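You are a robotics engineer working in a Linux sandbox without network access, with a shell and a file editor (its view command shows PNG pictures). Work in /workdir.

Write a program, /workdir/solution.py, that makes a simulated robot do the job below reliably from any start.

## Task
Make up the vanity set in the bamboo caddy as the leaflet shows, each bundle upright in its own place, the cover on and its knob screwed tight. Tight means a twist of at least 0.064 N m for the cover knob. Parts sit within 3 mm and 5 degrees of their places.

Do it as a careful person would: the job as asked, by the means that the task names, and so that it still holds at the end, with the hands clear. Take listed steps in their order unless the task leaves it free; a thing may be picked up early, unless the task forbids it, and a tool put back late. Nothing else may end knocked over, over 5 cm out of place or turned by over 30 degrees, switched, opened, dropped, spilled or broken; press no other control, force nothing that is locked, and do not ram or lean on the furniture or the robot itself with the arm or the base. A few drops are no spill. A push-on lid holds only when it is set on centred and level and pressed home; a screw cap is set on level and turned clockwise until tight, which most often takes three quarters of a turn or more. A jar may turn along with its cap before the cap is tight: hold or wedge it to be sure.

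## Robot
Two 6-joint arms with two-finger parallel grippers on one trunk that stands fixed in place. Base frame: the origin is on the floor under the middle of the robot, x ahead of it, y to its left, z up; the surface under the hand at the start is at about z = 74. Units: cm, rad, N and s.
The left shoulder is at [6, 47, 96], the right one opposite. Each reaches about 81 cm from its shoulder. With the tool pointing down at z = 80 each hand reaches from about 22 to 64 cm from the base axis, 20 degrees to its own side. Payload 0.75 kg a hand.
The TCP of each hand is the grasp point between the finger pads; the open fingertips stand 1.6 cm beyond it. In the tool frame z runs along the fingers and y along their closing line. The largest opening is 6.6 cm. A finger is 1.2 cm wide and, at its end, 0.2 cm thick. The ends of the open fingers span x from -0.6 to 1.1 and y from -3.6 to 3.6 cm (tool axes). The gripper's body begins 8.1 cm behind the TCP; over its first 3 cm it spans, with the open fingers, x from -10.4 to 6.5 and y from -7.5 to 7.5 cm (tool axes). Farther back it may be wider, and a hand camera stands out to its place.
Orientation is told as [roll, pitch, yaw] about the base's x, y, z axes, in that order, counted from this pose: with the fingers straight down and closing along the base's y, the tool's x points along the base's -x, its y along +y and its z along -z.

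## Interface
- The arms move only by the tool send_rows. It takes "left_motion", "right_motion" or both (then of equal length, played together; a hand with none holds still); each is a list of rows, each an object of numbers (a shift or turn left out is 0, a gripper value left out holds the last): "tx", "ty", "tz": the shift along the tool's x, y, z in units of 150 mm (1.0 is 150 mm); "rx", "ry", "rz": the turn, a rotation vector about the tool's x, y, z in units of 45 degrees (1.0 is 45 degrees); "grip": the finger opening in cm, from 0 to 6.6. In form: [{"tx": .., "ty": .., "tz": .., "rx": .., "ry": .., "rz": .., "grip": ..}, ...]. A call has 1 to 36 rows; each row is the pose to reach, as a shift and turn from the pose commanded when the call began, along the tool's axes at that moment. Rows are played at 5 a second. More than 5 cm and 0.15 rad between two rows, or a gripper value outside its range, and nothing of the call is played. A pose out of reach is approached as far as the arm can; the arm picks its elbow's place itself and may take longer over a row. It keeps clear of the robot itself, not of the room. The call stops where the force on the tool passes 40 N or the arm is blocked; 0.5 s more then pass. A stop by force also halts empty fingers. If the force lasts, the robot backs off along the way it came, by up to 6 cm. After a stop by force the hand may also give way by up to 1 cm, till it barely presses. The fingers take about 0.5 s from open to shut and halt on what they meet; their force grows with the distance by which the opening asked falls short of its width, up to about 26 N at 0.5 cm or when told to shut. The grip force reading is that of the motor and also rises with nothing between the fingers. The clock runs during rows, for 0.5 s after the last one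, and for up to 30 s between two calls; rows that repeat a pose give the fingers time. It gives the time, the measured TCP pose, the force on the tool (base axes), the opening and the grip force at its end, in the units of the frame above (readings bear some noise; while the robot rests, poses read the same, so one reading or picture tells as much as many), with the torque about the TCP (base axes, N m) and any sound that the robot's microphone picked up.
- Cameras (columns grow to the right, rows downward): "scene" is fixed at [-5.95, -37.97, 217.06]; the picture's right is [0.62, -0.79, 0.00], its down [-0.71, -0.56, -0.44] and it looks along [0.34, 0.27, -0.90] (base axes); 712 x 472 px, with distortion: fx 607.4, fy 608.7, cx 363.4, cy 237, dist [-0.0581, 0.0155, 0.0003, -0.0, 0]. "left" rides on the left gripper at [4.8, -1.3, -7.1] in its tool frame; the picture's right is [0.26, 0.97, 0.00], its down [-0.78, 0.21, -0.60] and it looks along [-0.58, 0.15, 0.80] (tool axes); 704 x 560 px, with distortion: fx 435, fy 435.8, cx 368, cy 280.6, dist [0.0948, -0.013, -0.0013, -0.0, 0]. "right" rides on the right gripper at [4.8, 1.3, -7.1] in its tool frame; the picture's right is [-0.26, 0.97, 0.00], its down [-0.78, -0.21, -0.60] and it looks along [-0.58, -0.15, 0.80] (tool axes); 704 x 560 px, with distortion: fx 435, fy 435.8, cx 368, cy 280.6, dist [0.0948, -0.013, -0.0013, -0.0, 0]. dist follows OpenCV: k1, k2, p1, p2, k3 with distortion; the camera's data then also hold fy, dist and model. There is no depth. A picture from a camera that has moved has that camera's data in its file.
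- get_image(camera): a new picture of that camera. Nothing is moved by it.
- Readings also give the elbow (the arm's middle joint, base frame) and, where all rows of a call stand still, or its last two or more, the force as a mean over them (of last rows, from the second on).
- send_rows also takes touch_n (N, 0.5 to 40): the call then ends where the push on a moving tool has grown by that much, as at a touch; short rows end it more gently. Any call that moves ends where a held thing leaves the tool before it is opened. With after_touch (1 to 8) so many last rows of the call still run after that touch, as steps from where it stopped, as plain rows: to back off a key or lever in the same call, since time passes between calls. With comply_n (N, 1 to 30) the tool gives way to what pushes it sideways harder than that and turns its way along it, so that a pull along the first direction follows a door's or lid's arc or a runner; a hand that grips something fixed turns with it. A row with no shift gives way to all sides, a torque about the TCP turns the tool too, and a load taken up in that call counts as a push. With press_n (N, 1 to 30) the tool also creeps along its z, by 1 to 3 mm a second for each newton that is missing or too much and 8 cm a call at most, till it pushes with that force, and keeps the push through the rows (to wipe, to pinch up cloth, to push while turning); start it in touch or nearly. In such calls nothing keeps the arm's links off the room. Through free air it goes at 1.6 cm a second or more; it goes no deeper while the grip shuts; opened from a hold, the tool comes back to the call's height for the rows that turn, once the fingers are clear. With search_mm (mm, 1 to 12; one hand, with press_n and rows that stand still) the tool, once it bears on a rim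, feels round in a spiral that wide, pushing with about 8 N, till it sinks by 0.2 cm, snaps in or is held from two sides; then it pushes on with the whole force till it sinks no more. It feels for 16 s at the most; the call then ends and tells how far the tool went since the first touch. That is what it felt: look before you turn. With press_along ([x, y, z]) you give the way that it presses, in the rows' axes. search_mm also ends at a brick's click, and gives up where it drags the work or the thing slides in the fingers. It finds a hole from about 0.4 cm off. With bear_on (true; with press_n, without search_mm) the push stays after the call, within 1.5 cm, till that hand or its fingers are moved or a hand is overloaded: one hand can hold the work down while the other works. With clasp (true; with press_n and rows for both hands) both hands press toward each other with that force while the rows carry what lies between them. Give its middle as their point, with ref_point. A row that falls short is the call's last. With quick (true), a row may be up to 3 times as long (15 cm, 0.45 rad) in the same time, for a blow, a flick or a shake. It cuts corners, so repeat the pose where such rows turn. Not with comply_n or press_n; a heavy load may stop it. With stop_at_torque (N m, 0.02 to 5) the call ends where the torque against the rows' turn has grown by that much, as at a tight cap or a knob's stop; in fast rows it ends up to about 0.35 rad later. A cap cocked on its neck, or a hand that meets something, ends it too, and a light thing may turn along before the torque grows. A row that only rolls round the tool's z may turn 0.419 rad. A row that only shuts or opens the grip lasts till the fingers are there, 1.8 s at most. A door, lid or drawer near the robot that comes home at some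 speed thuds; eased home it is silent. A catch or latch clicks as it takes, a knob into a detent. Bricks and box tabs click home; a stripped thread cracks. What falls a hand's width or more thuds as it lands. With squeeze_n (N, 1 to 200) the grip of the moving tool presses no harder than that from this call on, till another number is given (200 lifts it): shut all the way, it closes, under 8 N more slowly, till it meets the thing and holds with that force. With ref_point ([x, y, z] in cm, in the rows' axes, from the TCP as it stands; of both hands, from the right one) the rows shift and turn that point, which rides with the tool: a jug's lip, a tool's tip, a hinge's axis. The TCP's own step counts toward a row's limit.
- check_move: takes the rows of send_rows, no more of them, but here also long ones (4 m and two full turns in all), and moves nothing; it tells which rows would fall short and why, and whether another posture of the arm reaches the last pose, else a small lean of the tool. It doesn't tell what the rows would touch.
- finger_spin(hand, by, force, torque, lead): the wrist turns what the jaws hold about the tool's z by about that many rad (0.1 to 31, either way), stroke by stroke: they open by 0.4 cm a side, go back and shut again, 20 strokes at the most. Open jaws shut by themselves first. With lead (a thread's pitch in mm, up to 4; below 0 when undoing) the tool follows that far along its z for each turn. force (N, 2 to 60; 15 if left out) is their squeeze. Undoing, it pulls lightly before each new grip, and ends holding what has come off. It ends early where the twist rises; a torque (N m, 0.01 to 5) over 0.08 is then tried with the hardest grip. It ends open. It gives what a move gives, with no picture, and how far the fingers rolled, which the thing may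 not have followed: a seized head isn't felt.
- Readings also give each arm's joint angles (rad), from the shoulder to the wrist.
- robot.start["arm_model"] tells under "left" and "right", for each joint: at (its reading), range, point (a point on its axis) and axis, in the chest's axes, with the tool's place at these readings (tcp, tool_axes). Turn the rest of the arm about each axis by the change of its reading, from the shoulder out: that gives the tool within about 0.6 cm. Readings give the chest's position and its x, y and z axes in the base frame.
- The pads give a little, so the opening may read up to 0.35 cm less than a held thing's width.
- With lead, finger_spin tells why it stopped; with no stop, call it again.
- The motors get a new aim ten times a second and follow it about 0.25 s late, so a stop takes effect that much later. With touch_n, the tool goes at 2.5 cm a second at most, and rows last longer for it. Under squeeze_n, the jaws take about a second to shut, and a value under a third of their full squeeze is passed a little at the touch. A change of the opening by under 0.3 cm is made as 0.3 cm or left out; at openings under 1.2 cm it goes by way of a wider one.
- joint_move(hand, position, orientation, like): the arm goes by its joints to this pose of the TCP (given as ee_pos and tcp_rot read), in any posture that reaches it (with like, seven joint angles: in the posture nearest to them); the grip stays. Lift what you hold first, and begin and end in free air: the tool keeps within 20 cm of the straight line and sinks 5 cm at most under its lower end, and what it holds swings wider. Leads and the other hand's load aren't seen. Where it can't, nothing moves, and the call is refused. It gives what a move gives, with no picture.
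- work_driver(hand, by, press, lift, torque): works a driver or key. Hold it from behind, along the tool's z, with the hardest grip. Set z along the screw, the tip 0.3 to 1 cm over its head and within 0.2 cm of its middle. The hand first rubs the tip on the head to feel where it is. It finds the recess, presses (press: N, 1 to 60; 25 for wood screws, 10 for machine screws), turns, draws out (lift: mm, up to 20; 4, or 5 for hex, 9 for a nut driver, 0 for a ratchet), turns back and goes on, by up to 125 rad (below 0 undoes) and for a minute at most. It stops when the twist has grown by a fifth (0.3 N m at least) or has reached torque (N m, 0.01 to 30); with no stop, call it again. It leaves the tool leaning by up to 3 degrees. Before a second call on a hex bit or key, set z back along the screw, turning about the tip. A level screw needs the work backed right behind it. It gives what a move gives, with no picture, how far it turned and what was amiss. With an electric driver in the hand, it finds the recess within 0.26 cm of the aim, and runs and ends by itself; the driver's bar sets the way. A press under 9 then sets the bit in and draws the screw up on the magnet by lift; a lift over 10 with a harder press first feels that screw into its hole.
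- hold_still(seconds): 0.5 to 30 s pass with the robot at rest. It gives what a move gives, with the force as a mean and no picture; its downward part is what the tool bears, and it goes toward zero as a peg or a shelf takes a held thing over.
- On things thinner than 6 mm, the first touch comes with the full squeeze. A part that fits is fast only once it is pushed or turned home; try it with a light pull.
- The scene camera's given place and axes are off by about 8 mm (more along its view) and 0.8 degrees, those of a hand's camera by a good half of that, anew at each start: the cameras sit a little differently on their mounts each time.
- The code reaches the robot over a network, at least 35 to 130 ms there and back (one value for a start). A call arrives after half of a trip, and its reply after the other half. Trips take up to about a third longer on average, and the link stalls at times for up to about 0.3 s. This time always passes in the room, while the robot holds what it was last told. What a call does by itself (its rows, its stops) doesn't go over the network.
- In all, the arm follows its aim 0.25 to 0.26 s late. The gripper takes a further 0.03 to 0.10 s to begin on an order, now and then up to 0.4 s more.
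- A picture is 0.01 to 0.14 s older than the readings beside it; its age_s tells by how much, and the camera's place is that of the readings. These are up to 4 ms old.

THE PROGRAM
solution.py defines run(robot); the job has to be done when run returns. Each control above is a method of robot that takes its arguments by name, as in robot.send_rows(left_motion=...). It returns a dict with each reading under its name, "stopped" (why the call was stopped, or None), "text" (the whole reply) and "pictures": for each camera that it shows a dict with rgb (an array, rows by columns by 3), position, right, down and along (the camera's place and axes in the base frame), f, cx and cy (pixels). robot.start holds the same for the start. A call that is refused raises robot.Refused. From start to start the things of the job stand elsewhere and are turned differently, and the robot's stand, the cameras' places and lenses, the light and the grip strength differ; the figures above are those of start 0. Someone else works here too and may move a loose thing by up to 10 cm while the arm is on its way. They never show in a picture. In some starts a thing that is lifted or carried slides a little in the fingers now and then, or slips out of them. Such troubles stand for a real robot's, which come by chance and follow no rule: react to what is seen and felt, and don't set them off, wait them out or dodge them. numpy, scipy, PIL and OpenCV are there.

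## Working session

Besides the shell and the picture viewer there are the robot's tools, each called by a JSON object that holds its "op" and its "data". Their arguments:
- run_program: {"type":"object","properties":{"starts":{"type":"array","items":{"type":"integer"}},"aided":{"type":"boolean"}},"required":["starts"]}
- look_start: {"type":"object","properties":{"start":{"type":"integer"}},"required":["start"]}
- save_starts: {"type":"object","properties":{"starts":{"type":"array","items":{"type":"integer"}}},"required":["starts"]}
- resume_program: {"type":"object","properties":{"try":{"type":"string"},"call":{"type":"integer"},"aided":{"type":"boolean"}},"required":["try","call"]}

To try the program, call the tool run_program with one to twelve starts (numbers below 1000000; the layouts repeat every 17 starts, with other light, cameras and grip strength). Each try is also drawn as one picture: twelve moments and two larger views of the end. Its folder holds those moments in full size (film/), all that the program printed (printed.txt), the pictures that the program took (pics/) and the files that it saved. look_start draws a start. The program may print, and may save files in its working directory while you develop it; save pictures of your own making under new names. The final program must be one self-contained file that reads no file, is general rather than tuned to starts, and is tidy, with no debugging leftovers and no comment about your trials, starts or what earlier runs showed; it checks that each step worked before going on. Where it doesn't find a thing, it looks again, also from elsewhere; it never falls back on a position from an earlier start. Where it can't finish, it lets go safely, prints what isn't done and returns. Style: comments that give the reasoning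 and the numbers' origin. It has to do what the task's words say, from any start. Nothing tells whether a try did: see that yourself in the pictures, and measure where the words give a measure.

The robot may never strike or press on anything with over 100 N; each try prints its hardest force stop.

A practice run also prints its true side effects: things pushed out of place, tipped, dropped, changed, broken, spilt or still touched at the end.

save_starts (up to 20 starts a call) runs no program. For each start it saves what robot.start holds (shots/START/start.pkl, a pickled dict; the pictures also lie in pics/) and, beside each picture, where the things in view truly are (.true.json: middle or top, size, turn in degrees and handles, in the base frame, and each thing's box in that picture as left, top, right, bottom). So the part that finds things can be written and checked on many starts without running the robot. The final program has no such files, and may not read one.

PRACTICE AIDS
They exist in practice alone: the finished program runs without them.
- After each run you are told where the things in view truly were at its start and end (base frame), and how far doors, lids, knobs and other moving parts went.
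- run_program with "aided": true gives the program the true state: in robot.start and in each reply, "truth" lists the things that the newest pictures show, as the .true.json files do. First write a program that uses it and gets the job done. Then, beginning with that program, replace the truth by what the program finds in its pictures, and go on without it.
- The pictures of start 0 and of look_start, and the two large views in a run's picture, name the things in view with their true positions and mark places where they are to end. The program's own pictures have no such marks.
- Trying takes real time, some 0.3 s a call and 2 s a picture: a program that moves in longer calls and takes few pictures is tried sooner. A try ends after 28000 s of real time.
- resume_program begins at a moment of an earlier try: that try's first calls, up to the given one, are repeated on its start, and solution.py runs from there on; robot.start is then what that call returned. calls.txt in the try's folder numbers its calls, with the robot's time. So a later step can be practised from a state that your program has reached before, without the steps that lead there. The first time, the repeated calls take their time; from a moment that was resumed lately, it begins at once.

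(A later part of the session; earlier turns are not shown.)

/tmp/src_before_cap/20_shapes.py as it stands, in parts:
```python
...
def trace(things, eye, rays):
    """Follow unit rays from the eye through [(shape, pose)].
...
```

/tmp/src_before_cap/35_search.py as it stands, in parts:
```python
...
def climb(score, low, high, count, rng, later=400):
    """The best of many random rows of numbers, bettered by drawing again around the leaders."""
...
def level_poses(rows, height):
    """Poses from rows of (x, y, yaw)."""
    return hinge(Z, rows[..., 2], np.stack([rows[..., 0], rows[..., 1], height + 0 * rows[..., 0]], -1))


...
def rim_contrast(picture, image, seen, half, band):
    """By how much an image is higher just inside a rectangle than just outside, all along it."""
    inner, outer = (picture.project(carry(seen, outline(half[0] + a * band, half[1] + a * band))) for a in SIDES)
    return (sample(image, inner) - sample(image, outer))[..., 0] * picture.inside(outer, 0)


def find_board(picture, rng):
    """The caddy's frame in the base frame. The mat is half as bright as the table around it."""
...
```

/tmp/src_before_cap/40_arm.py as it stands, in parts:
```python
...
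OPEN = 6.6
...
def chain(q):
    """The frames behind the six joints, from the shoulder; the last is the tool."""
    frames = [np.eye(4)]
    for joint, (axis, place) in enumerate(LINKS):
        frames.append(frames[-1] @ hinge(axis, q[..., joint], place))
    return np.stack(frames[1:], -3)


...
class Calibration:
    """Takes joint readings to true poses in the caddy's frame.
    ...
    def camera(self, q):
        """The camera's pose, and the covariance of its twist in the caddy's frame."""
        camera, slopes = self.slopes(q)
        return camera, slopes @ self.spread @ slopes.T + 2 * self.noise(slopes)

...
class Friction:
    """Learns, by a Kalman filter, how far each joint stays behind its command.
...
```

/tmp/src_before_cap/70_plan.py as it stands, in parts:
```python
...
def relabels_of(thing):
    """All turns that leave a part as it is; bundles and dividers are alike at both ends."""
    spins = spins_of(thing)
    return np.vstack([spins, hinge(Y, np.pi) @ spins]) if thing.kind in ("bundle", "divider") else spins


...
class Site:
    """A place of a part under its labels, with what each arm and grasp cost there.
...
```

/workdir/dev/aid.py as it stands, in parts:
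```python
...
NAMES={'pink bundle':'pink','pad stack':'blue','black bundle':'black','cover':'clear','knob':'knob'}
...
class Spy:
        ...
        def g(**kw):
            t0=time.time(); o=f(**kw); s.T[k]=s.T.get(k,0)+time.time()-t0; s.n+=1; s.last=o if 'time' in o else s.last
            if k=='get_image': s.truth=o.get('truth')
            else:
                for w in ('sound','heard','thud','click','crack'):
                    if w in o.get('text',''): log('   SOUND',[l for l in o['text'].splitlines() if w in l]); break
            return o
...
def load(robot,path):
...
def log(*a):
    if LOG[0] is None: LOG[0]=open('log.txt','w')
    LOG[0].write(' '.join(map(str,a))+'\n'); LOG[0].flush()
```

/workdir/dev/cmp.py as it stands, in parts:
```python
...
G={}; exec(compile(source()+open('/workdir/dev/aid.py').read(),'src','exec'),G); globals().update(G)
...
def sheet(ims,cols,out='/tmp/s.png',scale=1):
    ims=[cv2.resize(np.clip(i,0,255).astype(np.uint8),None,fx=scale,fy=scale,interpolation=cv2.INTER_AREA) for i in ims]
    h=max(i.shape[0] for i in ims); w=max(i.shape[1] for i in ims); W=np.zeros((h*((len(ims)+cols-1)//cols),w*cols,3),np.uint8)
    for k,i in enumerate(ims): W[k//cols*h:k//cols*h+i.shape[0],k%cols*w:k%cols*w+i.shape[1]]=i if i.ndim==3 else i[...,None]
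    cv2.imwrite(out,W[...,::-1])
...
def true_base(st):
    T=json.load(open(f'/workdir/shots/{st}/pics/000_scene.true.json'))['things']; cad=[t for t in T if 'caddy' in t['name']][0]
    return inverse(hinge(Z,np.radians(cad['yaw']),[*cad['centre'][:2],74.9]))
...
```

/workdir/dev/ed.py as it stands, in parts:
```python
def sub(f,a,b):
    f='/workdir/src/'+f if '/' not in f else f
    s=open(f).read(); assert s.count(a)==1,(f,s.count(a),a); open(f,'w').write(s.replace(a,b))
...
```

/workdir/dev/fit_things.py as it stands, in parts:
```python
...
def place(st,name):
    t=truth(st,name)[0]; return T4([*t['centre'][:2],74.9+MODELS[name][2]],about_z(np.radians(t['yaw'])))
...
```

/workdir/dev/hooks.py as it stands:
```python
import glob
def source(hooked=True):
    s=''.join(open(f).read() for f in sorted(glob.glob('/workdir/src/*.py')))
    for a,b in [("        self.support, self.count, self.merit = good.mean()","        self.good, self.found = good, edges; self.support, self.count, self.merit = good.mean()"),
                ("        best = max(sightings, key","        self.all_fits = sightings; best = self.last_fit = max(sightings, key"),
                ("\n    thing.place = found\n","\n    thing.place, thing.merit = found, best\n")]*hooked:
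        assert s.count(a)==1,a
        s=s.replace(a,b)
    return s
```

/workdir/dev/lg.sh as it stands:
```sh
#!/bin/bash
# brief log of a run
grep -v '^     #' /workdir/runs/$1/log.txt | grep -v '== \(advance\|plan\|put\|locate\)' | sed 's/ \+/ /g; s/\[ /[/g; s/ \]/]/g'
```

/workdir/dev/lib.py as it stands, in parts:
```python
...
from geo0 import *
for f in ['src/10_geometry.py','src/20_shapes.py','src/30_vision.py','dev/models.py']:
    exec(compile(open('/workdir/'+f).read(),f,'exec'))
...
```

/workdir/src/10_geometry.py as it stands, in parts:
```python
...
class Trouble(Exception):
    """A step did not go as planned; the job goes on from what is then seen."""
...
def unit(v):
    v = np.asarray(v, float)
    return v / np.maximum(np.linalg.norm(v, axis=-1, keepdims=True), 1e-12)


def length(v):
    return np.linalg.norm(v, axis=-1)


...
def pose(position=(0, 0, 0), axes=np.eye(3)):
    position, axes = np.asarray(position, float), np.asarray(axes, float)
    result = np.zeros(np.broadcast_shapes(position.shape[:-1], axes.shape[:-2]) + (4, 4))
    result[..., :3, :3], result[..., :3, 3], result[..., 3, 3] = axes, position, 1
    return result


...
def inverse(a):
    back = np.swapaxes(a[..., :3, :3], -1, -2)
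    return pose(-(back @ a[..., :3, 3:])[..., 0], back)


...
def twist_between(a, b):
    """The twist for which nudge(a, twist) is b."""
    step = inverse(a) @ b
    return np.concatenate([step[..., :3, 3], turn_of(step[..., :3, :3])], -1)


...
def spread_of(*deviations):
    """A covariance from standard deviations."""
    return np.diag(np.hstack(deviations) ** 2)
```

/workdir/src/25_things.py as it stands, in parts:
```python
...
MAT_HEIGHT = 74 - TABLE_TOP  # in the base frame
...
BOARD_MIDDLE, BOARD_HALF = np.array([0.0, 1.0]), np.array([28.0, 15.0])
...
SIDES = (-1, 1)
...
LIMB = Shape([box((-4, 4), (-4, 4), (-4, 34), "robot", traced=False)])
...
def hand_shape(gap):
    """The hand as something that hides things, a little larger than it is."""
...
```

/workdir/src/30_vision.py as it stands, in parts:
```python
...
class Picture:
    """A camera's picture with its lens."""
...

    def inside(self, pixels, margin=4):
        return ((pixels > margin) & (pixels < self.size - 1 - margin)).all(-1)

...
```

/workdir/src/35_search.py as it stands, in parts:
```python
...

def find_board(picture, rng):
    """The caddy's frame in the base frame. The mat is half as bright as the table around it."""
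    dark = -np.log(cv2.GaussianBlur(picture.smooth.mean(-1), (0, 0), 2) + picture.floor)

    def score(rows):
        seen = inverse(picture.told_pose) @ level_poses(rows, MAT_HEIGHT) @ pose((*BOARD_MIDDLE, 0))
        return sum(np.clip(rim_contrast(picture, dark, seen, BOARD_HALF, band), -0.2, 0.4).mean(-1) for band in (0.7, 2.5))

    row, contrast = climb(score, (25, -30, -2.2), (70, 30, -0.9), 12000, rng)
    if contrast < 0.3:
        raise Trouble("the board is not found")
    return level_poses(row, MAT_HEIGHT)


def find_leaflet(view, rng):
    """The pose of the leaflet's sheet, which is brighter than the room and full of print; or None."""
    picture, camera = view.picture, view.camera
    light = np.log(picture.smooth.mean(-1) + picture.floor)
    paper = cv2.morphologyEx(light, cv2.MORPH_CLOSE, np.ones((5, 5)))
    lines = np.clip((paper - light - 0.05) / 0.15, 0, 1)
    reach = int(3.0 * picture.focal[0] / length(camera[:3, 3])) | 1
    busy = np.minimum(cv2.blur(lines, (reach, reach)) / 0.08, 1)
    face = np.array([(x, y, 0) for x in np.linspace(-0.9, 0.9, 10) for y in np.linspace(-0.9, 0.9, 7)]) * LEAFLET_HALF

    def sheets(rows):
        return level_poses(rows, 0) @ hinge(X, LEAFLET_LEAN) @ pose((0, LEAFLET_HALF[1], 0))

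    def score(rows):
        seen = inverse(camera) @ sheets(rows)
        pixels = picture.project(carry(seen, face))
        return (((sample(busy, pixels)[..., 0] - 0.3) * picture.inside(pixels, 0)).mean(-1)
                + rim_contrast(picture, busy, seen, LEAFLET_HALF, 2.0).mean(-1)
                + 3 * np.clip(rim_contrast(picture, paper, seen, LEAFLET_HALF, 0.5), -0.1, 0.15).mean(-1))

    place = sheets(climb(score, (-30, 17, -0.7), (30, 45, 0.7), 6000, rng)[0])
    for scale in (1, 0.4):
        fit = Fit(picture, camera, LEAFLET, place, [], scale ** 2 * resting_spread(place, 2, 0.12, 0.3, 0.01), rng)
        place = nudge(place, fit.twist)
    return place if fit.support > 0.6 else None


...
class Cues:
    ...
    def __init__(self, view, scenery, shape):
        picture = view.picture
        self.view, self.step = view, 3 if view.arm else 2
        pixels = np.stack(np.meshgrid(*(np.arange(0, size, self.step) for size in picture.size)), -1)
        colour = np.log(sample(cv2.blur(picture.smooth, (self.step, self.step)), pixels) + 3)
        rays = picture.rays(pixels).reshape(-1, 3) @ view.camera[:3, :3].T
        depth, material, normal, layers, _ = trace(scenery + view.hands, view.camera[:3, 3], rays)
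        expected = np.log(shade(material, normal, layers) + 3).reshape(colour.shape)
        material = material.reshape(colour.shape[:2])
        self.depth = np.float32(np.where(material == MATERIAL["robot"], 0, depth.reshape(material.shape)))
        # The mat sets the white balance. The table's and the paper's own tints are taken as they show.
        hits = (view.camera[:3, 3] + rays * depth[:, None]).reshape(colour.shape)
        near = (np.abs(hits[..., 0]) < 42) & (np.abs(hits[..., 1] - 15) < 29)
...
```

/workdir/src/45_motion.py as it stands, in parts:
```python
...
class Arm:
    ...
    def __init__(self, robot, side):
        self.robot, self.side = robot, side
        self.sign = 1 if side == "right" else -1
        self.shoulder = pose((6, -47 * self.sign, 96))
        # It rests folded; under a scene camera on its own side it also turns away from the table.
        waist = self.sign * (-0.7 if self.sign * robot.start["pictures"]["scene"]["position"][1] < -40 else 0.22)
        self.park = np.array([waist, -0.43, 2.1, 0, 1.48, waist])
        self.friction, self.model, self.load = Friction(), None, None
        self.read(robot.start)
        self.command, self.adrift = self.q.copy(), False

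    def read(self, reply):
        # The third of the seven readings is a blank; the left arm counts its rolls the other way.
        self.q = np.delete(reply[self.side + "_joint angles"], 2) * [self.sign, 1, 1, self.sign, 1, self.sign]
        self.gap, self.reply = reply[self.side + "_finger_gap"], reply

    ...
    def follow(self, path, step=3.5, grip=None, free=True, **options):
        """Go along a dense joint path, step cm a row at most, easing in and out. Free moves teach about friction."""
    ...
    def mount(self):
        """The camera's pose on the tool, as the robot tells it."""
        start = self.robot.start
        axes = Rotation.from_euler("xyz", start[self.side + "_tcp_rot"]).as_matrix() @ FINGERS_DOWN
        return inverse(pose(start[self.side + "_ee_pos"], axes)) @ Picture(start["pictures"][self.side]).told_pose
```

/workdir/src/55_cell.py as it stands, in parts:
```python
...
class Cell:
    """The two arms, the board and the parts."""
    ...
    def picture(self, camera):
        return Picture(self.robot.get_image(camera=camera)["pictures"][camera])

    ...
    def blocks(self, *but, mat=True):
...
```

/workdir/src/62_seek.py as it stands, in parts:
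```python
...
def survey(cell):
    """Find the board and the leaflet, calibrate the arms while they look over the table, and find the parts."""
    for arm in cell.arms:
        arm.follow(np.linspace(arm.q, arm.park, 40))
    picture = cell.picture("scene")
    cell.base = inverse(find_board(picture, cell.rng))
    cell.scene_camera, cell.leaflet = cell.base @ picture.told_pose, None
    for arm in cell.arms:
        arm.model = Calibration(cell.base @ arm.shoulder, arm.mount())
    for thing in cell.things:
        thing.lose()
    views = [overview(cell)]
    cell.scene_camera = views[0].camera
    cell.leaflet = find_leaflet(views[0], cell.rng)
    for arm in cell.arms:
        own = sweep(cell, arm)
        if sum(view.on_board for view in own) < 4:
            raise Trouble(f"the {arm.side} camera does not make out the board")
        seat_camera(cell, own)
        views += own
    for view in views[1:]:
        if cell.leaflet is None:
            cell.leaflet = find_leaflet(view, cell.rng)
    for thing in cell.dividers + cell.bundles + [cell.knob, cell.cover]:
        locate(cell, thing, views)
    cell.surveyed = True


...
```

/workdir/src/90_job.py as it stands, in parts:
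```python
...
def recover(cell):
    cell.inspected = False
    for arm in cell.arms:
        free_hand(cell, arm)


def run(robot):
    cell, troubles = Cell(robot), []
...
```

View /tmp/s.png

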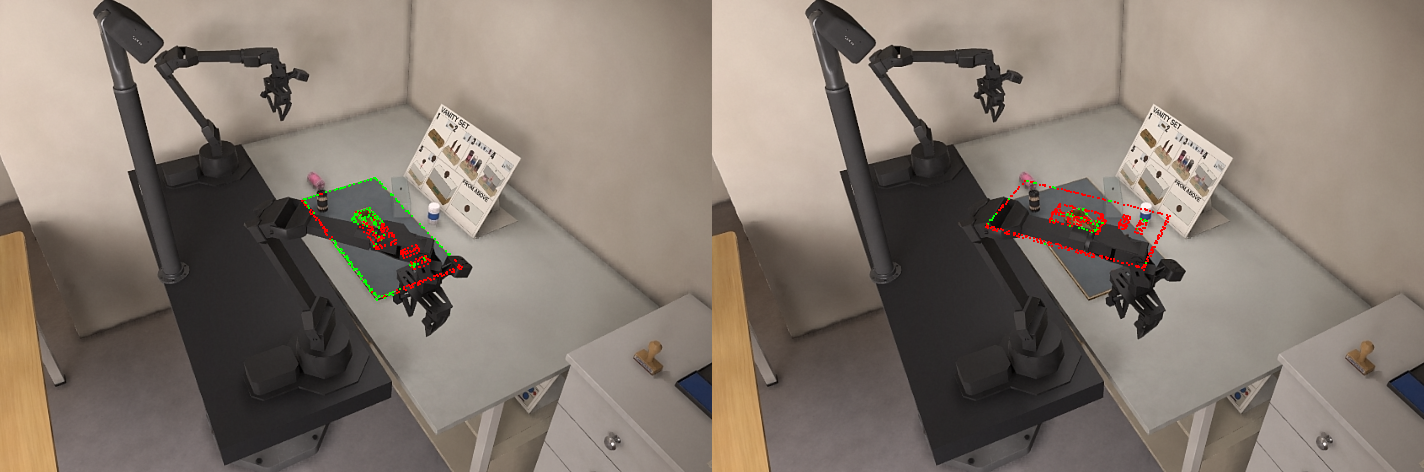

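```bash
cd /workdir && export OMP_NUM_THREADS=1 OPENBLAS_NUM_THREADS=1 && cat > /tmp/t1.py <<'E'
import sys,os; sys.path.insert(0,'/workdir/dev')
from cmp import *
W=np.arange(-1.6,0.7,0.2)
print(W)
for st in sorted(map(int,os.listdir('/workdir/shots')),key=lambda s:(s%17,s)):
    S=pickle.load(open(f'/workdir/shots/{st}/start.pkl','rb')); eye=np.array(S['pictures']['scene']['position'])
    spots=np.array([(x,y,75) for x in np.linspace(25,70,7) for y in np.linspace(-40,40,11)])
    out=[]
    for sign in (-1,1):
        q=np.array([[sign*w,-0.43,2.1,0,1.48,sign*w] for w in W]); F=pose((6,-47*sign,96))@chain(q)
        h=[(trace([(LIMB,f[1]),(LIMB,f[2]),(hand_shape(OPEN),f[5])],eye,unit(spots-eye))[0]<1e3).sum() for f in F]
        out.append(' '.join('%2d'%v for v in h))
    if st<17 or st>=50: print(st%17,st,eye.round(),*out,sep=' | ')
E
python3 /tmp/t1.py
```

```text
[-1.6 -1.4 -1.2 -1.  -0.8 -0.6 -0.4 -0.2 -0.   0.2  0.4  0.6]
0 | 0 | [ -6. -38. 217.] |  0  0  0  0  0  0  0  0  0  0  0  0 |  0  0  0  0  0  0  0  0  1  2  7  8
0 | 51 | [ 31.  17. 172.] |  0  0  0  0  0  0  0  0  0  0  1  2 |  0  0  0  0  0  0  0  0  0  0  0  0
0 | 68 | [ 31.  20. 172.] |  0  0  0  0  0  0  0  0  0  0  1  3 |  0  0  0  0  0  0  0  0  0  0  0  0
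1 | 1 | [ 36.   8. 177.] |  0  0  0  0  0  0  0  0  0  0  0  0 |  0  0  0  0  0  0  0  0  0  0  0  0
1 | 52 | [ 36.  34. 172.] |  0  0  0  0  0  0  0  0  0  1  3  2 |  0  0  0  0  0  0  0  0  0  0  0  0
1 | 69 | [ 15. -27. 206.] |  0  0  0  0  0  0  0  0  0  0  0  0 |  0  0  0  0  0  0  0  0  0  1  4  5
2 | 2 | [ 38.  -3. 175.] |  0  0  0  0  0  0  0  0  0  0  0  0 |  0  0  0  0  0  0  0  0  0  0  0  0
2 | 53 | [ 14. -33. 184.] |  0  0  0  0  0  0  0  0  0  0  0  0 |  0  0  0  0  0  0  0  0  0  2  6  8
3 | 3 | [ 32. -27. 172.] |  0  0  0  0  0  0  0  0  0  0  0  0 |  0  0  0  0  0  0  0  0  0  1  1  3
3 | 54 | [  5. -24. 205.] |  0  0  0  0  0  0  0  0  0  0  0  0 |  0  0  0  0  0  0  0  0  0  1  2  6
4 | 4 | [ 21.  21. 169.] |  0  0  0  0  0  0  0  0  0  0  1  5 |  0  0  0  0  0  0  0  0  0  0  0  0
4 | 55 | [ 18.   5. 172.] |  0  0  0  0  0  0  0  0  0  0  0  1 |  0  0  0  0  0  0  0  0  0  0  0  0
5 | 5 | [ -5.   1. 208.] |  0  0  0  0  0  0  0  0  0  0  1  2 |  0  0  0  0  0  0  0  0  0  0  0  2
5 | 56 | [  7.  -3. 212.] |  0  0  0  0  0  0  0  0  0  0  0  1 |  0  0  0  0  0  0  0  0  0  0  1  1
6 | 6 | [ 11. -14. 207.] |  0  0  0  0  0  0  0  0  0  0  0  1 |  0  0  0  0  0  0  0  0  0  0  1  3
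6 | 57 | [ 17. -14. 171.] |  0  0  0  0  0  0  0  0  0  0  0  0 |  0  0  0  0  0  0  0  0  0  0  1  2
7 | 7 | [ 32. -10. 178.] |  0  0  0  0  0  0  0  0  0  0  0  0 |  0  0  0  0  0  0  0  0  0  0  1  1
7 | 58 | [ 11.   2. 210.] |  0  0  0  0  0  0  0  0  0  0  1  1 |  0  0  0  0  0  0  0  0  0  0  0  1
8 | 8 | [ 12.  11. 178.] |  0  0  0  0  0  0  0  0  0  0  1  1 |  0  0  0  0  0  0  0  0  0  0  0  0
8 | 59 | [ 20. -85. 163.] |  0  0  0  0  0  0  0  0  0  0  0  0 |  0  0  0  1  6 12 14 22 27 26 23 23
9 | 9 | [ 42.  12. 173.] |  0  0  0  0  0  0  0  0  0  0  0  0 |  0  0  0  0  0  0  0  0  0  0  0  0
9 | 60 | [ 24. -34. 188.] |  0  0  0  0  0  0  0  0  0  0  0  0 |  0  0  0  0  0  0  0  0  0  1  5  5
10 | 10 | [-33. -70. 192.] |  0  0  0  0  0  0  0  0  0  0  0  0 | 19 18 17 16 15 16 17 18 17 19 18 18
10 | 61 | [ 40.  22. 174.] |  0  0  0  0  0  0  0  0  0  0  0  1 |  0  0  0  0  0  0  0  0  0  0  0  0
11 | 11 | [ 23.  -1. 176.] |  0  0  0  0  0  0  0  0  0  0  0  1 |  0  0  0  0  0  0  0  0  0  0  0  1
11 | 62 | [ 14.   4. 210.] |  0  0  0  0  0  0  0  0  0  0  1  2 |  0  0  0  0  0  0  0  0  0  0  0  2
12 | 12 | [ 32. -19. 188.] |  0  0  0  0  0  0  0  0  0  0  0  0 |  0  0  0  0  0  0  0  0  0  0  1  3
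12 | 63 | [ 14. -50. 182.] |  0  0  0  0  0  0  0  0  0  0  0  0 |  0  0  0  0  0  0  0  0  4  8  9  8
13 | 13 | [  5.  -7. 208.] |  0  0  0  0  0  0  0  0  0  0  0  1 |  0  0  0  0  0  0  0  0  0  0  1  1
13 | 64 | [ 22.  -4. 176.] |  0  0  0  0  0  0  0  0  0  0  0  0 |  0  0  0  0  0  0  0  0  0  0  0  1
14 | 14 | [  8.  21. 169.] |  0  0  0  0  0  0  0  0  0  0  1  6 |  0  0  0  0  0  0  0  0  0  0  0  0
14 | 65 | [ 25.  35. 171.] |  0  0  0  0  0  0  0  0  0  2  5  5 |  0  0  0  0  0  0  0  0  0  0  0  0
15 | 15 | [ 22.  23. 172.] |  0  0  0  0  0  0  0  0  0  0  2  5 |  0  0  0  0  0  0  0  0  0  0  0  0
15 | 66 | [ 17.  10. 173.] |  0  0  0  0  0  0  0  0  0  0  0  2 |  0  0  0  0  0  0  0  0  0  0  0  0
16 | 16 | [ 17. -30. 207.] |  0  0  0  0  0  0  0  0  0  0  0  0 |  0  0  0  0  0  0  0  0  0  1  4  4
16 | 50 | [  8.  15. 208.] |  0  0  0  0  0  0  0  0  0  0  2  4 |  0  0  0  0  0  0  0  0  0  0  0  1
16 | 67 | [ 17.  24. 171.] |  0  0  0  0  0  0  0  0  0  0  2  6 |  0  0  0  0  0  0  0  0  0  0  0  0
```

{"op": "save_starts", "data": {"starts": [70,71,72,73,74,75,76,77,78,79,80,81,82,83,84,85,86,87,88,89]}}

```text
shots/70: start.pkl, pics/000_scene.true.json, pics/000_right.true.json, pics/000_left.true.json
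shots/71: start.pkl, pics/000_scene.true.json, pics/000_right.true.json, pics/000_left.true.json
shots/72: start.pkl, pics/000_scene.true.json, pics/000_right.true.json, pics/000_left.true.json
shots/73: start.pkl, pics/000_scene.true.json, pics/000_right.true.json, pics/000_left.true.json
shots/74: start.pkl, pics/000_scene.true.json, pics/000_right.true.json, pics/000_left.true.json
shots/75: start.pkl, pics/000_scene.true.json, pics/000_right.true.json, pics/000_left.true.json
shots/76: start.pkl, pics/000_scene.true.json, pics/000_right.true.json, pics/000_left.true.json
shots/77: start.pkl, pics/000_scene.true.json, pics/000_right.true.json, pics/000_left.true.json
shots/78: start.pkl, pics/000_scene.true.json, pics/000_right.true.json, pics/000_left.true.json
shots/79: start.pkl, pics/000_scene.true.json, pics/000_right.true.json, pics/000_left.true.json
shots/80: start.pkl, pics/000_scene.true.json, pics/000_right.true.json, pics/000_left.true.json
shots/81: start.pkl, pics/000_scene.true.json, pics/000_right.true.json, pics/000_left.true.json
shots/82: start.pkl, pics/000_scene.true.json, pics/000_right.true.json, pics/000_left.true.json
shots/83: start.pkl, pics/000_scene.true.json, pics/000_right.true.json, pics/000_left.true.json
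shots/84: start.pkl, pics/000_scene.true.json, pics/000_right.true.json, pics/000_left.true.json
shots/85: start.pkl, pics/000_scene.true.json, pics/000_right.true.json, pics/000_left.true.json
shots/86: start.pkl, pics/000_scene.true.json, pics/000_right.true.json, pics/000_left.true.json
shots/87: start.pkl, pics/000_scene.true.json, pics/000_right.true.json, pics/000_left.true.json
shots/88: start.pkl, pics/000_scene.true.json, pics/000_right.true.json, pics/000_left.true.json
shots/89: start.pkl, pics/000_scene.true.json, pics/000_right.true.json, pics/000_left.true.json
```

{"op": "save_starts", "data": {"starts": [90,91,92,93,94,95,96,97,98,99,100,101,102,103,104,105,106,107,108,40]}}

```text
shots/90: start.pkl, pics/000_scene.true.json, pics/000_right.true.json, pics/000_left.true.json
shots/91: start.pkl, pics/000_scene.true.json, pics/000_right.true.json, pics/000_left.true.json
shots/92: start.pkl, pics/000_scene.true.json, pics/000_right.true.json, pics/000_left.true.json
shots/93: start.pkl, pics/000_scene.true.json, pics/000_right.true.json, pics/000_left.true.json
shots/94: start.pkl, pics/000_scene.true.json, pics/000_right.true.json, pics/000_left.true.json
shots/95: start.pkl, pics/000_scene.true.json, pics/000_right.true.json, pics/000_left.true.json
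shots/96: start.pkl, pics/000_scene.true.json, pics/000_right.true.json, pics/000_left.true.json
shots/97: start.pkl, pics/000_scene.true.json, pics/000_right.true.json, pics/000_left.true.json
shots/98: start.pkl, pics/000_scene.true.json, pics/000_right.true.json, pics/000_left.true.json
shots/99: start.pkl, pics/000_scene.true.json, pics/000_right.true.json, pics/000_left.true.json
shots/100: start.pkl, pics/000_scene.true.json, pics/000_right.true.json, pics/000_left.true.json
shots/101: start.pkl, pics/000_scene.true.json, pics/000_right.true.json, pics/000_left.true.json
shots/102: start.pkl, pics/000_scene.true.json, pics/000_right.true.json, pics/000_left.true.json
shots/103: start.pkl, pics/000_scene.true.json, pics/000_right.true.json, pics/000_left.true.json
shots/104: start.pkl, pics/000_scene.true.json, pics/000_right.true.json, pics/000_left.true.json
shots/105: start.pkl, pics/000_scene.true.json, pics/000_right.true.json, pics/000_left.true.json
shots/106: start.pkl, pics/000_scene.true.json, pics/000_right.true.json, pics/000_left.true.json
shots/107: start.pkl, pics/000_scene.true.json, pics/000_right.true.json, pics/000_left.true.json
shots/108: start.pkl, pics/000_scene.true.json, pics/000_right.true.json, pics/000_left.true.json
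shots/40: start.pkl, pics/000_scene.true.json, pics/000_right.true.json, pics/000_left.true.json
```

```bash
cd /workdir && export OMP_NUM_THREADS=1 OPENBLAS_NUM_THREADS=1 && cat > /tmp/t1.py <<'E'
import sys,os; sys.path.insert(0,'/workdir/dev')
from cmp import *
W=np.arange(-1.6,0.7,0.2); ims=[]; E=[]
for st in sorted(map(int,os.listdir('/workdir/shots')),key=lambda s:(s%17,s)):
    S=pickle.load(open(f'/workdir/shots/{st}/start.pkl','rb')); eye=np.array(S['pictures']['scene']['position'])
    spots=np.array([(x,y,75) for x in np.linspace(25,70,7) for y in np.linspace(-40,40,11)])
    out=[]; E.append(S['left_ee_pos']+S['right_ee_pos'])
    for sign in (-1,1):
        q=np.array([[sign*w,-0.43,2.1,0,1.48,sign*w] for w in W]); F=pose((6,-47*sign,96))@chain(q)
        h=[(trace([(LIMB,f[1]),(LIMB,f[2]),(hand_shape(OPEN),f[5])],eye,unit(spots-eye))[0]<1e3).sum() for f in F]
        if h[9]: out.append(' '.join('%2d'%v for v in h))
    if abs(eye[1])>40 or not -10<eye[0]<45: print(st%17,st,eye.round(),*out,np.round(S['left_ee_pos']),np.round(S['right_ee_pos']),sep=' | '); ims.append(S['pictures']['scene']['rgb'])
print(np.percentile(E,[0,10,50,90,100],axis=0))
sheet(ims[:12],3,scale=.7)
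E
python3 /tmp/t1.py
```

```text
0 | 85 | [-22. -78. 156.] | 65 70 69 66 63 56 53 50 42 42 38 37 | [ 28.   8. 104.] | [ 39. -15.  96.]
6 | 40 | [ -27. -137.  201.] | 22 28 30 33 31 35 31 33 33 31 30 28 | [38. 18. 99.] | [ 34. -69.  96.]
6 | 91 | [ 22. -58. 143.] |  0  0  0  0  0  1  9 23 34 41 41 35 | [ 31.  18. 106.] | [ 33. -11. 102.]
8 | 59 | [ 20. -85. 163.] |  0  0  0  1  6 12 14 22 27 26 23 23 | [ 32.  16. 102.] | [ 36. -68. 103.]
10 | 10 | [-33. -70. 192.] | 19 18 17 16 15 16 17 18 17 19 18 18 | [ 27.  10. 108.] | [ 30. -74. 101.]
12 | 63 | [ 14. -50. 182.] |  0  0  0  0  0  0  0  0  4  8  9  8 | [ 27.  10. 107.] | [ 31. -74. 106.]
[[ 26.26   0.57  96.32  25.85 -74.27  96.4 ]
 [ 27.17   8.14  98.68  27.84 -70.21  98.4 ]
 [ 33.2   12.29 104.04  32.9  -15.31 102.85]
 [ 38.94  28.81 107.6   38.59  -5.01 108.05]
 [ 43.53  39.82 108.85  43.72  -1.62 109.64]]
```

View /tmp/s.png

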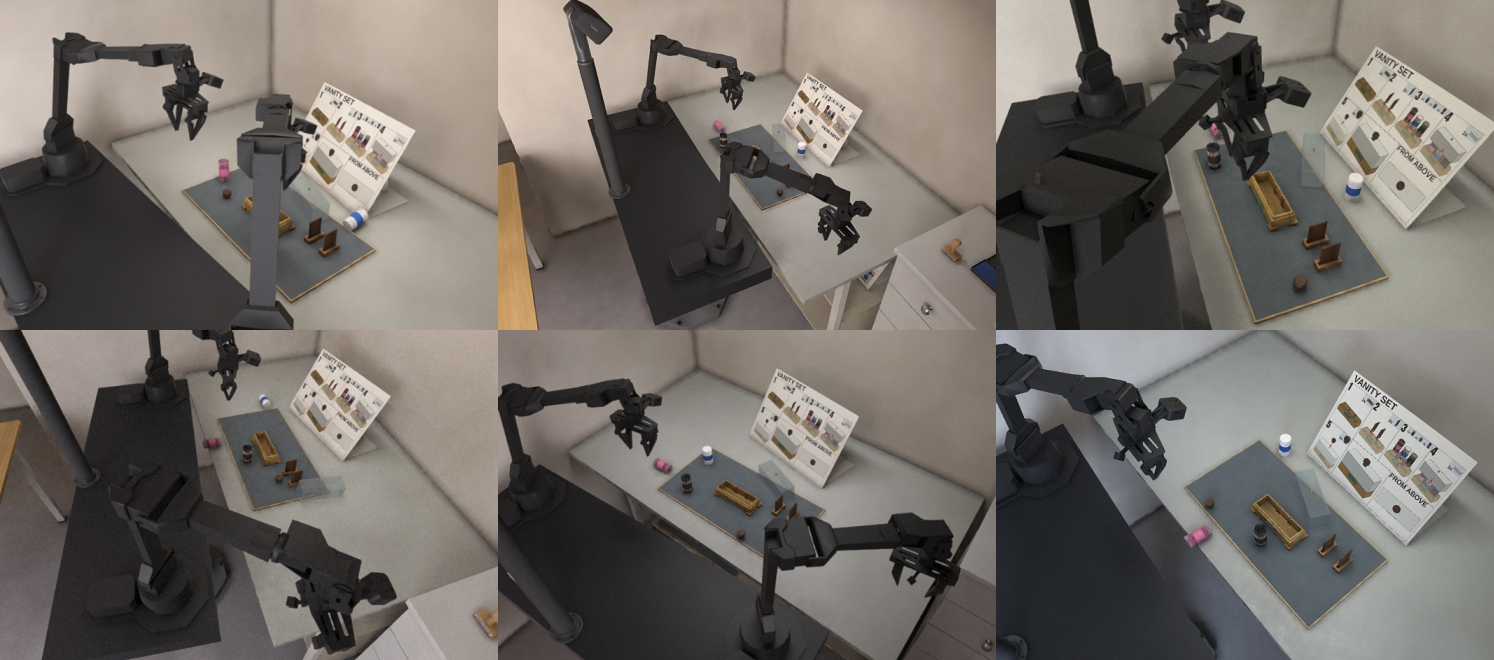

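```bash
cd /workdir && export OMP_NUM_THREADS=1 OPENBLAS_NUM_THREADS=1 && cat dev/ed.py && PYTHONPATH=dev python3 - <<'E'
from ed import *
sub('35_search','''def find_board(picture, rng):
    """The caddy's frame in the base frame. The mat is half as bright as the table around it."""
    dark = -np.log(cv2.GaussianBlur(picture.smooth.mean(-1), (0, 0), 2) + picture.floor)

    def score(rows):
        seen = inverse(picture.told_pose) @ level_poses(rows, MAT_HEIGHT) @ pose((*BOARD_MIDDLE, 0))
        return sum(np.clip(rim_contrast(picture, dark, seen, BOARD_HALF, band), -0.2, 0.4).mean(-1) for band in (0.7, 2.5))

    row, contrast = climb(score, (25, -30, -2.2), (70, 30, -0.9), 12000, rng)
    if contrast < 0.3:
        raise Trouble("the board is not found")
    return level_poses(row, MAT_HEIGHT)
''','''def find_board(picture, screens, rng):
    """The caddy's frame in the base frame. The mat is half as bright as the table around it.

    The arms are dark too, so what their screens cover is left out.
    """
    dark = -np.log(cv2.GaussianBlur(picture.smooth.mean(-1), (0, 0), 2) + picture.floor)
    rays = picture.rays(picture.grid(4)) @ picture.told_pose[:3, :3].T
    hidden = trace(screens, picture.told_pose[:3, 3], rays.reshape(-1, 3))[-1].reshape(rays.shape[:2]) >= 0
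    dark[cv2.resize(cv2.dilate(np.uint8(hidden), np.ones((5, 5))), picture.size) > 0] = np.nan

    def score(rows):
        seen = inverse(picture.told_pose) @ level_poses(rows, MAT_HEIGHT) @ pose((*BOARD_MIDDLE, 0))
        contrasts = [rim_contrast(picture, dark, seen, BOARD_HALF, band) for band in (0.7, 2.5)]
        return np.clip(np.nan_to_num(contrasts), -0.2, 0.4).mean((0, -1))

    return level_poses(climb(score, (25, -30, -2.2), (70, 30, -0.9), 20000, rng)[0], MAT_HEIGHT)
''')
sub('35_search','''        pixels = np.stack(np.meshgrid(*(np.arange(0, size, self.step) for size in picture.size)), -1)
''','''        pixels = picture.grid(self.step)
''')
sub('30_vision','''    def inside(self, pixels, margin=4):''','''    def grid(self, step):
        return np.stack(np.meshgrid(*(np.arange(0, size, step) for size in self.size)), -1)

    def inside(self, pixels, margin=4):''')
sub('40_arm','''        # It rests folded; under a scene camera on its own side it also turns away from the table.
        waist = self.sign * (-0.7 if self.sign * robot.start["pictures"]["scene"]["position"][1] < -40 else 0.22)
        self.park = np.array([waist, -0.43, 2.1, 0, 1.48, waist])
        self.friction, self.model, self.load = Friction(), None, None
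        self.read(robot.start)
        self.command, self.adrift = self.q.copy(), False
''','''        self.park = self.rest(np.array(robot.start["pictures"]["scene"]["position"]))
        self.friction, self.model, self.load = Friction(), None, None
        self.read(robot.start)
        self.command, self.adrift = self.q.copy(), False

    def rest(self, eye):
        """A folded posture. It turns away from the table if it would hide over a tenth of it from the scene camera."""
        rays = unit(np.array(list(product(range(25, 71, 5), range(-40, 41, 5), [MAT_HEIGHT]))) - eye)
        postures = [np.array([waist, -0.43, 2.1, 0, 1.48, waist]) for waist in self.sign * np.array([0.22, -0.25, -0.7])]
        return min(postures, key=lambda q: max(np.mean(trace(self.screens(q), eye, rays)[-1] >= 0), 0.1))

    def screens(self, q):
        """[(shape, pose)] of the limbs and the hand in the base frame, as the readings tell them."""
        frames = self.shoulder @ chain(q)
        return [(LIMB, frames[1]), (LIMB, frames[2]), (hand_shape(OPEN), frames[5])]
''')
sub('62_seek','''find_board(picture, cell.rng))''','''find_board(picture, [screen for arm in cell.arms for screen in arm.screens(arm.q)], cell.rng))''')
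E
cat > /tmp/t1.py <<'E'
import sys,os,time; sys.path.insert(0,'/workdir/dev')
import cmp
from cmp import *
ims=[]; sup=[]
for st in sorted(map(int,os.listdir('/workdir/shots')),key=lambda s:(s%17,s))[int(sys.argv[1])::2]+['p']:
    park=st=='p'; st=40 if park else st
    class R: start=pickle.load(open(f'/workdir/shots/{st}/start.pkl','rb'))
    c=Cell(R); pic=Picture(R.start['pictures']['scene']); t0=time.time()
    if park:
        pic=Picture(dict(R.start['pictures']['scene'],rgb=cv2.imread('/workdir/runs/032_start40/pics/004_scene.png')[...,::-1])); c.arms[0].q=c.arms[0].park; c.arms[1].q=np.array([-.7,-.43,2.1,0,1.48,-.7])
    B=inverse(find_board(pic,[s for a in c.arms for s in a.screens(a.q)],c.rng)); e=twist_between(inverse(true_base(st)),inverse(B))
    for a in c.arms: a.model=Calibration(B@a.shoulder,a.mount())
    v=cmp.G['View'](c,pic,B@pic.told_pose,spread_of([0.5, 0.5, 1], [0.012] * 3), 0.35); sup.append((v.board.support,length(e[:2]),*inverse(B)[:2,3],np.arctan2(B[0,1],B[0,0])))
    if v.board.support<.5 or length(e[:2])>5 or c.arms[1].park[0]<0 or c.arms[0].park[0]>0 or st in(85,40,10): print(st,e[[0,1,5]],v.board.count,round(v.board.support,2),[a.park[0] for a in c.arms],round(time.time()-t0,1))
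print(np.percentile(sup,[0,10,50,90,100],axis=0))
E
python3 /tmp/t1.py 0 > /tmp/a.txt & python3 /tmp/t1.py 1; wait; cat /tmp/a.txt
```

```text
def sub(f,a,b):
    f='/workdir/src/'+f if '/' not in f else f
    s=open(f).read(); assert s.count(a)==1,(f,s.count(a),a); open(f,'w').write(s.replace(a,b))
def cut(f,a,b,new=''):
    f='/workdir/src/'+f if '/' not in f else f
    s=open(f).read(); i=s.index(a); j=s.index(b,i) if b else len(s); open(f,'w').write(s[:i]+new+s[j:])Traceback (most recent call last):
  File "<stdin>", line 2, in <module>
  File "/workdir/dev/ed.py", line 3, in sub
    s=open(f).read(); assert s.count(a)==1,(f,s.count(a),a); open(f,'w').write(s.replace(a,b))
      ~~~~^^^
FileNotFoundError: [Errno 2] No such file or directory: '/workdir/src/35_search'
Traceback (most recent call last):
  File "/tmp/t1.py", line 11, in <module>
    B=inverse(find_board(pic,[s for a in c.arms for s in a.screens(a.q)],c.rng)); e=twist_between(inverse(true_base(st)),inverse(B))
                                                         ^^^^^^^^^
AttributeError: 'Arm' object has no attribute 'screens'
Traceback (most recent call last):
  File "/tmp/t1.py", line 11, in <module>
    B=inverse(find_board(pic,[s for a in c.arms for s in a.screens(a.q)],c.rng)); e=twist_between(inverse(true_base(st)),inverse(B))
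                                                         ^^^^^^^^^
AttributeError: 'Arm' object has no attribute 'screens'
```

```bash
cd /workdir && export OMP_NUM_THREADS=1 OPENBLAS_NUM_THREADS=1 && cat > dev/ed.py <<'E'
import glob
def path(f): return glob.glob('/workdir/src/'+f+'*')[0] if '/' not in f else f
def sub(f,a,b):
    f=path(f); s=open(f).read(); assert s.count(a)==1,(f,s.count(a),a); open(f,'w').write(s.replace(a,b))
def cut(f,a,b,new=''):
    f=path(f); s=open(f).read(); i=s.index(a); j=s.index(b,i) if b else len(s); open(f,'w').write(s[:i]+new+s[j:])
E
git -C /workdir status >/dev/null 2>&1 || echo nogit; mkdir -p /workdir/dev/bak && tar czf dev/bak/src_$(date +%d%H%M).tgz src
PYTHONPATH=dev python3 - <<'E'
from ed import *
cut('35','def find_board(','def find_leaflet','''def find_board(picture, screens, rng):
    """The caddy's frame in the base frame. The mat is half as bright as the table around it.

    The arms are dark too, so what their screens cover is left out.
    """
    dark = -np.log(cv2.GaussianBlur(picture.smooth.mean(-1), (0, 0), 2) + picture.floor)
    rays = picture.rays(picture.grid(4)) @ picture.told_pose[:3, :3].T
    hidden = trace(screens, picture.told_pose[:3, 3], rays.reshape(-1, 3))[-1].reshape(rays.shape[:2]) >= 0
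    dark[cv2.resize(cv2.dilate(np.uint8(hidden), np.ones((5, 5))), picture.size) > 0] = np.nan

    def score(rows):
        seen = inverse(picture.told_pose) @ level_poses(rows, MAT_HEIGHT) @ pose((*BOARD_MIDDLE, 0))
        contrasts = [rim_contrast(picture, dark, seen, BOARD_HALF, band) for band in (0.7, 2.5)]
        return np.clip(np.nan_to_num(contrasts), -0.2, 0.4).mean((0, -1))

    return level_poses(climb(score, (25, -30, -2.2), (70, 30, -0.9), 20000, rng)[0], MAT_HEIGHT)


''')
sub('35','''        pixels = np.stack(np.meshgrid(*(np.arange(0, size, self.step) for size in picture.size)), -1)
''','''        pixels = picture.grid(self.step)
''')
sub('30','''    def inside(self, pixels, margin=4):''','''    def grid(self, step):
        return np.stack(np.meshgrid(*(np.arange(0, size, step) for size in self.size)), -1)

    def inside(self, pixels, margin=4):''')
cut('40','''        # It rests folded; under''','''    def read(self''','''        self.park = self.rest(np.array(robot.start["pictures"]["scene"]["position"]))
        self.friction, self.model, self.load = Friction(), None, None
        self.read(robot.start)
        self.command, self.adrift = self.q.copy(), False

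    def rest(self, eye):
        """A folded posture. It turns away from the table if it would hide over a tenth of it from the scene camera."""
        rays = unit(np.array(list(product(range(25, 71, 5), range(-40, 41, 5), [MAT_HEIGHT]))) - eye)
        postures = [np.array([waist, -0.43, 2.1, 0, 1.48, waist]) for waist in self.sign * np.array([0.22, -0.25, -0.7])]
        return min(postures, key=lambda q: max(np.mean(trace(self.screens(q), eye, rays)[-1] >= 0), 0.1))

    def screens(self, q):
        """[(shape, pose)] of the limbs and the hand in the base frame, as the readings tell them."""
        frames = self.shoulder @ chain(q)
        return [(LIMB, frames[1]), (LIMB, frames[2]), (hand_shape(OPEN), frames[5])]

''')
sub('62','''find_board(picture, cell.rng))''','''find_board(picture, [screen for arm in cell.arms for screen in arm.screens(arm.q)], cell.rng))''')
E
python3 /tmp/t1.py 0 > /tmp/a.txt & python3 /tmp/t1.py 1; wait; cat /tmp/a.txt
```

```text
nogitTraceback (most recent call last):
  File "<stdin>", line 28, in <module>
  File "/workdir/dev/ed.py", line 6, in cut
    f=path(f); s=open(f).read(); i=s.index(a); j=s.index(b,i) if b else len(s); open(f,'w').write(s[:i]+new+s[j:])
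                                   ~~~~~~~^^^
ValueError: substring not found
Traceback (most recent call last):
  File "/tmp/t1.py", line 11, in <module>
    B=inverse(find_board(pic,[s for a in c.arms for s in a.screens(a.q)],c.rng)); e=twist_between(inverse(true_base(st)),inverse(B))
                                                         ^^^^^^^^^
AttributeError: 'Arm' object has no attribute 'screens'
Traceback (most recent call last):
  File "/tmp/t1.py", line 11, in <module>
    B=inverse(find_board(pic,[s for a in c.arms for s in a.screens(a.q)],c.rng)); e=twist_between(inverse(true_base(st)),inverse(B))
                                                         ^^^^^^^^^
AttributeError: 'Arm' object has no attribute 'screens'
```

```bash
cd /workdir && export OMP_NUM_THREADS=1 OPENBLAS_NUM_THREADS=1 && cat > dev/ed.py <<'E'
import glob
def path(f,a):
    if '/' in f: return f
    F=[g for g in glob.glob('/workdir/src/*.py') if a in open(g).read()]
    if len(F)>1: F=[g for g in F if g.split('/')[-1].startswith(f)]
    assert len(F)==1,(F,a); return F[0]
def sub(f,a,b):
    f=path(f,a); s=open(f).read(); assert s.count(a)==1,(f,s.count(a),a); open(f,'w').write(s.replace(a,b))
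def cut(f,a,b,new=''):
    f=path(f,a); s=open(f).read(); i=s.index(a); j=s.index(b,i) if b else len(s); open(f,'w').write(s[:i]+new+s[j:])
E
PYTHONPATH=dev python3 - <<'E'
from ed import *
cut('45','''        # It rests folded; under''','''    def read(self''','''        self.park = self.rest(np.array(robot.start["pictures"]["scene"]["position"]))
        self.friction, self.model, self.load = Friction(), None, None
        self.read(robot.start)
        self.command, self.adrift = self.q.copy(), False

    def rest(self, eye):
        """A folded posture. It turns away from the table if it would hide over a tenth of it from the scene camera."""
        rays = unit(np.array(list(product(range(25, 71, 5), range(-40, 41, 5), [MAT_HEIGHT]))) - eye)
        postures = [np.array([waist, -0.43, 2.1, 0, 1.48, waist]) for waist in self.sign * np.array([0.22, -0.25, -0.7])]
        return min(postures, key=lambda q: max(np.mean(trace(self.screens(q), eye, rays)[-1] >= 0), 0.1))

    def screens(self, q):
        """[(shape, pose)] of the limbs and the hand in the base frame, as the readings tell them."""
        frames = self.shoulder @ chain(q)
        return [(LIMB, frames[1]), (LIMB, frames[2]), (hand_shape(OPEN), frames[5])]

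''')
sub('62','''find_board(picture, cell.rng))''','''find_board(picture, [screen for arm in cell.arms for screen in arm.screens(arm.q)], cell.rng))''')
E
python3 /tmp/t1.py 0 > /tmp/a.txt & python3 /tmp/t1.py 1; wait; cat /tmp/a.txt
```

```text
85 [ 1.38 -1.16  0.02] 382 0.82 [np.float64(-0.22), np.float64(0.22)] 0.4
55 [-1.59 -0.34 -0.06] 500 0.47 [np.float64(-0.22), np.float64(0.22)] 0.3
40 [-5.34  0.04 -0.13] 126 0.23 [np.float64(-0.22), np.float64(0.22)] 0.3
59 [-1.8  -0.74 -0.  ] 500 0.75 [np.float64(-0.22), np.float64(-0.7)] 0.3
40 [-4.    0.97 -0.07] 143 0.63 [np.float64(-0.22), np.float64(0.22)] 0.3
[[ 0.23  0.09 37.26 -8.64 -1.71]
 [ 0.6   0.4  41.55 -6.19 -1.67]
 [ 0.68  1.53 44.42  1.75 -1.56]
 [ 0.75  2.73 51.74  7.17 -1.5 ]
 [ 0.84  5.34 56.4  12.91 -1.47]]
91 [ 0.55  1.44 -0.  ] 500 0.82 [np.float64(-0.22), np.float64(-0.7)] 0.4
10 [0.84 0.95 0.01] 500 0.79 [np.float64(-0.22), np.float64(-0.7)] 0.3
40 [-4.    0.97 -0.07] 143 0.63 [np.float64(-0.22), np.float64(0.22)] 0.3
[[ 0.56  0.2  37.47 -9.42 -1.7 ]
 [ 0.61  0.66 41.34 -6.63 -1.67]
 [ 0.69  1.31 45.06  0.27 -1.55]
 [ 0.77  2.05 51.37  6.57 -1.48]
 [ 0.82  4.12 54.01 14.51 -1.44]]
```

```bash
cd /workdir && export OMP_NUM_THREADS=1 OPENBLAS_NUM_THREADS=1 && PYTHONPATH=dev python3 - <<'E'
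from ed import *
sub('62','''    for arm in cell.arms:
        arm.follow(np.linspace(arm.q, arm.park, 40))
''','''    for arm in cell.arms:
        if arm.model:  # the arm may have hidden the board the last time
            arm.park[[0, 5]] = arm.sign * cell.rng.uniform(-0.4, 0.3)
        arm.follow(np.linspace(arm.q, arm.park, 40))
''')
E
dev/lg.sh 032_start40 | tail -12 | cut -c1-200; cat > /tmp/t2.py <<'E'
import sys,os,time; sys.path.insert(0,'/workdir/dev')
import cmp
from cmp import *
c=load(NoRobot,'032_start40/at190'); t=c.bundles[1]; print(t.place, c.leaflet)
for a in c.arms:
    print(a.model.shoulder[:3,3],length(a.model.shoulder[:3,3]-t.place[:3,3]-(0,0,2.3)),a.model.offsets)
    S=Site(c,t,t.place@relabels_of(t),t.grasps,c.blocks(t)); print(S.costs.min((0,2)))
for st in range(17):
    T=json.load(open(f'/workdir/shots/{st}/pics/000_scene.true.json'))['things']
    print(st,[(u['name'][-12:],round(min(length(np.array(u['centre'])-(6,s*47,96)) for s in SIDES))) for u in T if min(length(np.array(u['centre'])-(6,s*47,96)) for s in SIDES)>64 and any(k in u['name'] for k in NAMES.values())])
E
python3 /tmp/t2.py
```

```text
 -> right 7.3 w3.7 52d 52d goal
== take pad stack #175 t327
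v024 #178 pad s MISS0 B0.0 T102/0.11 d0.00/0 [4.12 20.86 2.55] tilt(-0.0,-0.0) yaw -46.6 | true [-0.5 23.03 2.5] tilt 0 yaw 4
!! the pad stack is not where it was
== recover #178 t337
== seek pad stack #180 t342
 -> 0.56 [-0.48 22.98 2.55] tilt(0.0,-0.0) yaw -69.6
 -> NONE
 -> NONE
!! no arm can bring the pad stack to its place
!! ABORT
!! calls 190 robot 365s real 693s cpu 55 {'send_rows': 549, 'get_image': 68}
[[-0.35 -0.94  0.   -0.48]
 [ 0.94 -0.35 -0.   22.98]
 [ 0.    0.    1.    2.55]
 [ 0.    0.    0.    1.  ]] [[ 1.   -0.02  0.04 -3.06]
 [ 0.05  0.5  -0.86 34.29]
 [-0.    0.87  0.5  13.14]
 [ 0.    0.    0.    1.  ]]
[-46.5  -36.04  20.91] 76.54176981019889 [ 0.01  0.   -0.    0.01  0.02 -0.06]
[3.74  inf]
[ 47.48 -39.67  20.91] 80.51605718814795 [-0.   -0.01 -0.    0.02 -0.01 -0.07]
[3.74  inf]
0 [('clear cover', 66)]
1 [('ed pad stack', 76), ('clear cover', 73)]
2 [('ed pad stack', 65), ('clear cover', 75)]
3 [('clear cover', 68)]
4 [('ed pad stack', 67), ('clear cover', 70)]
5 [('clear cover', 69)]
6 [('ed pad stack', 77), ('clear cover', 66)]
7 [('clear cover', 69)]
8 [('clear cover', 66)]
9 [('ed pad stack', 69), ('clear cover', 69)]
10 [('ed pad stack', 66), ('clear cover', 67)]
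11 [('ed pad stack', 66)]
12 [('ed pad stack', 76), ('clear cover', 74)]
13 [('clear cover', 65)]
14 [('ed pad stack', 70)]
15 [('clear cover', 65)]
16 [('clear cover', 69)]
```

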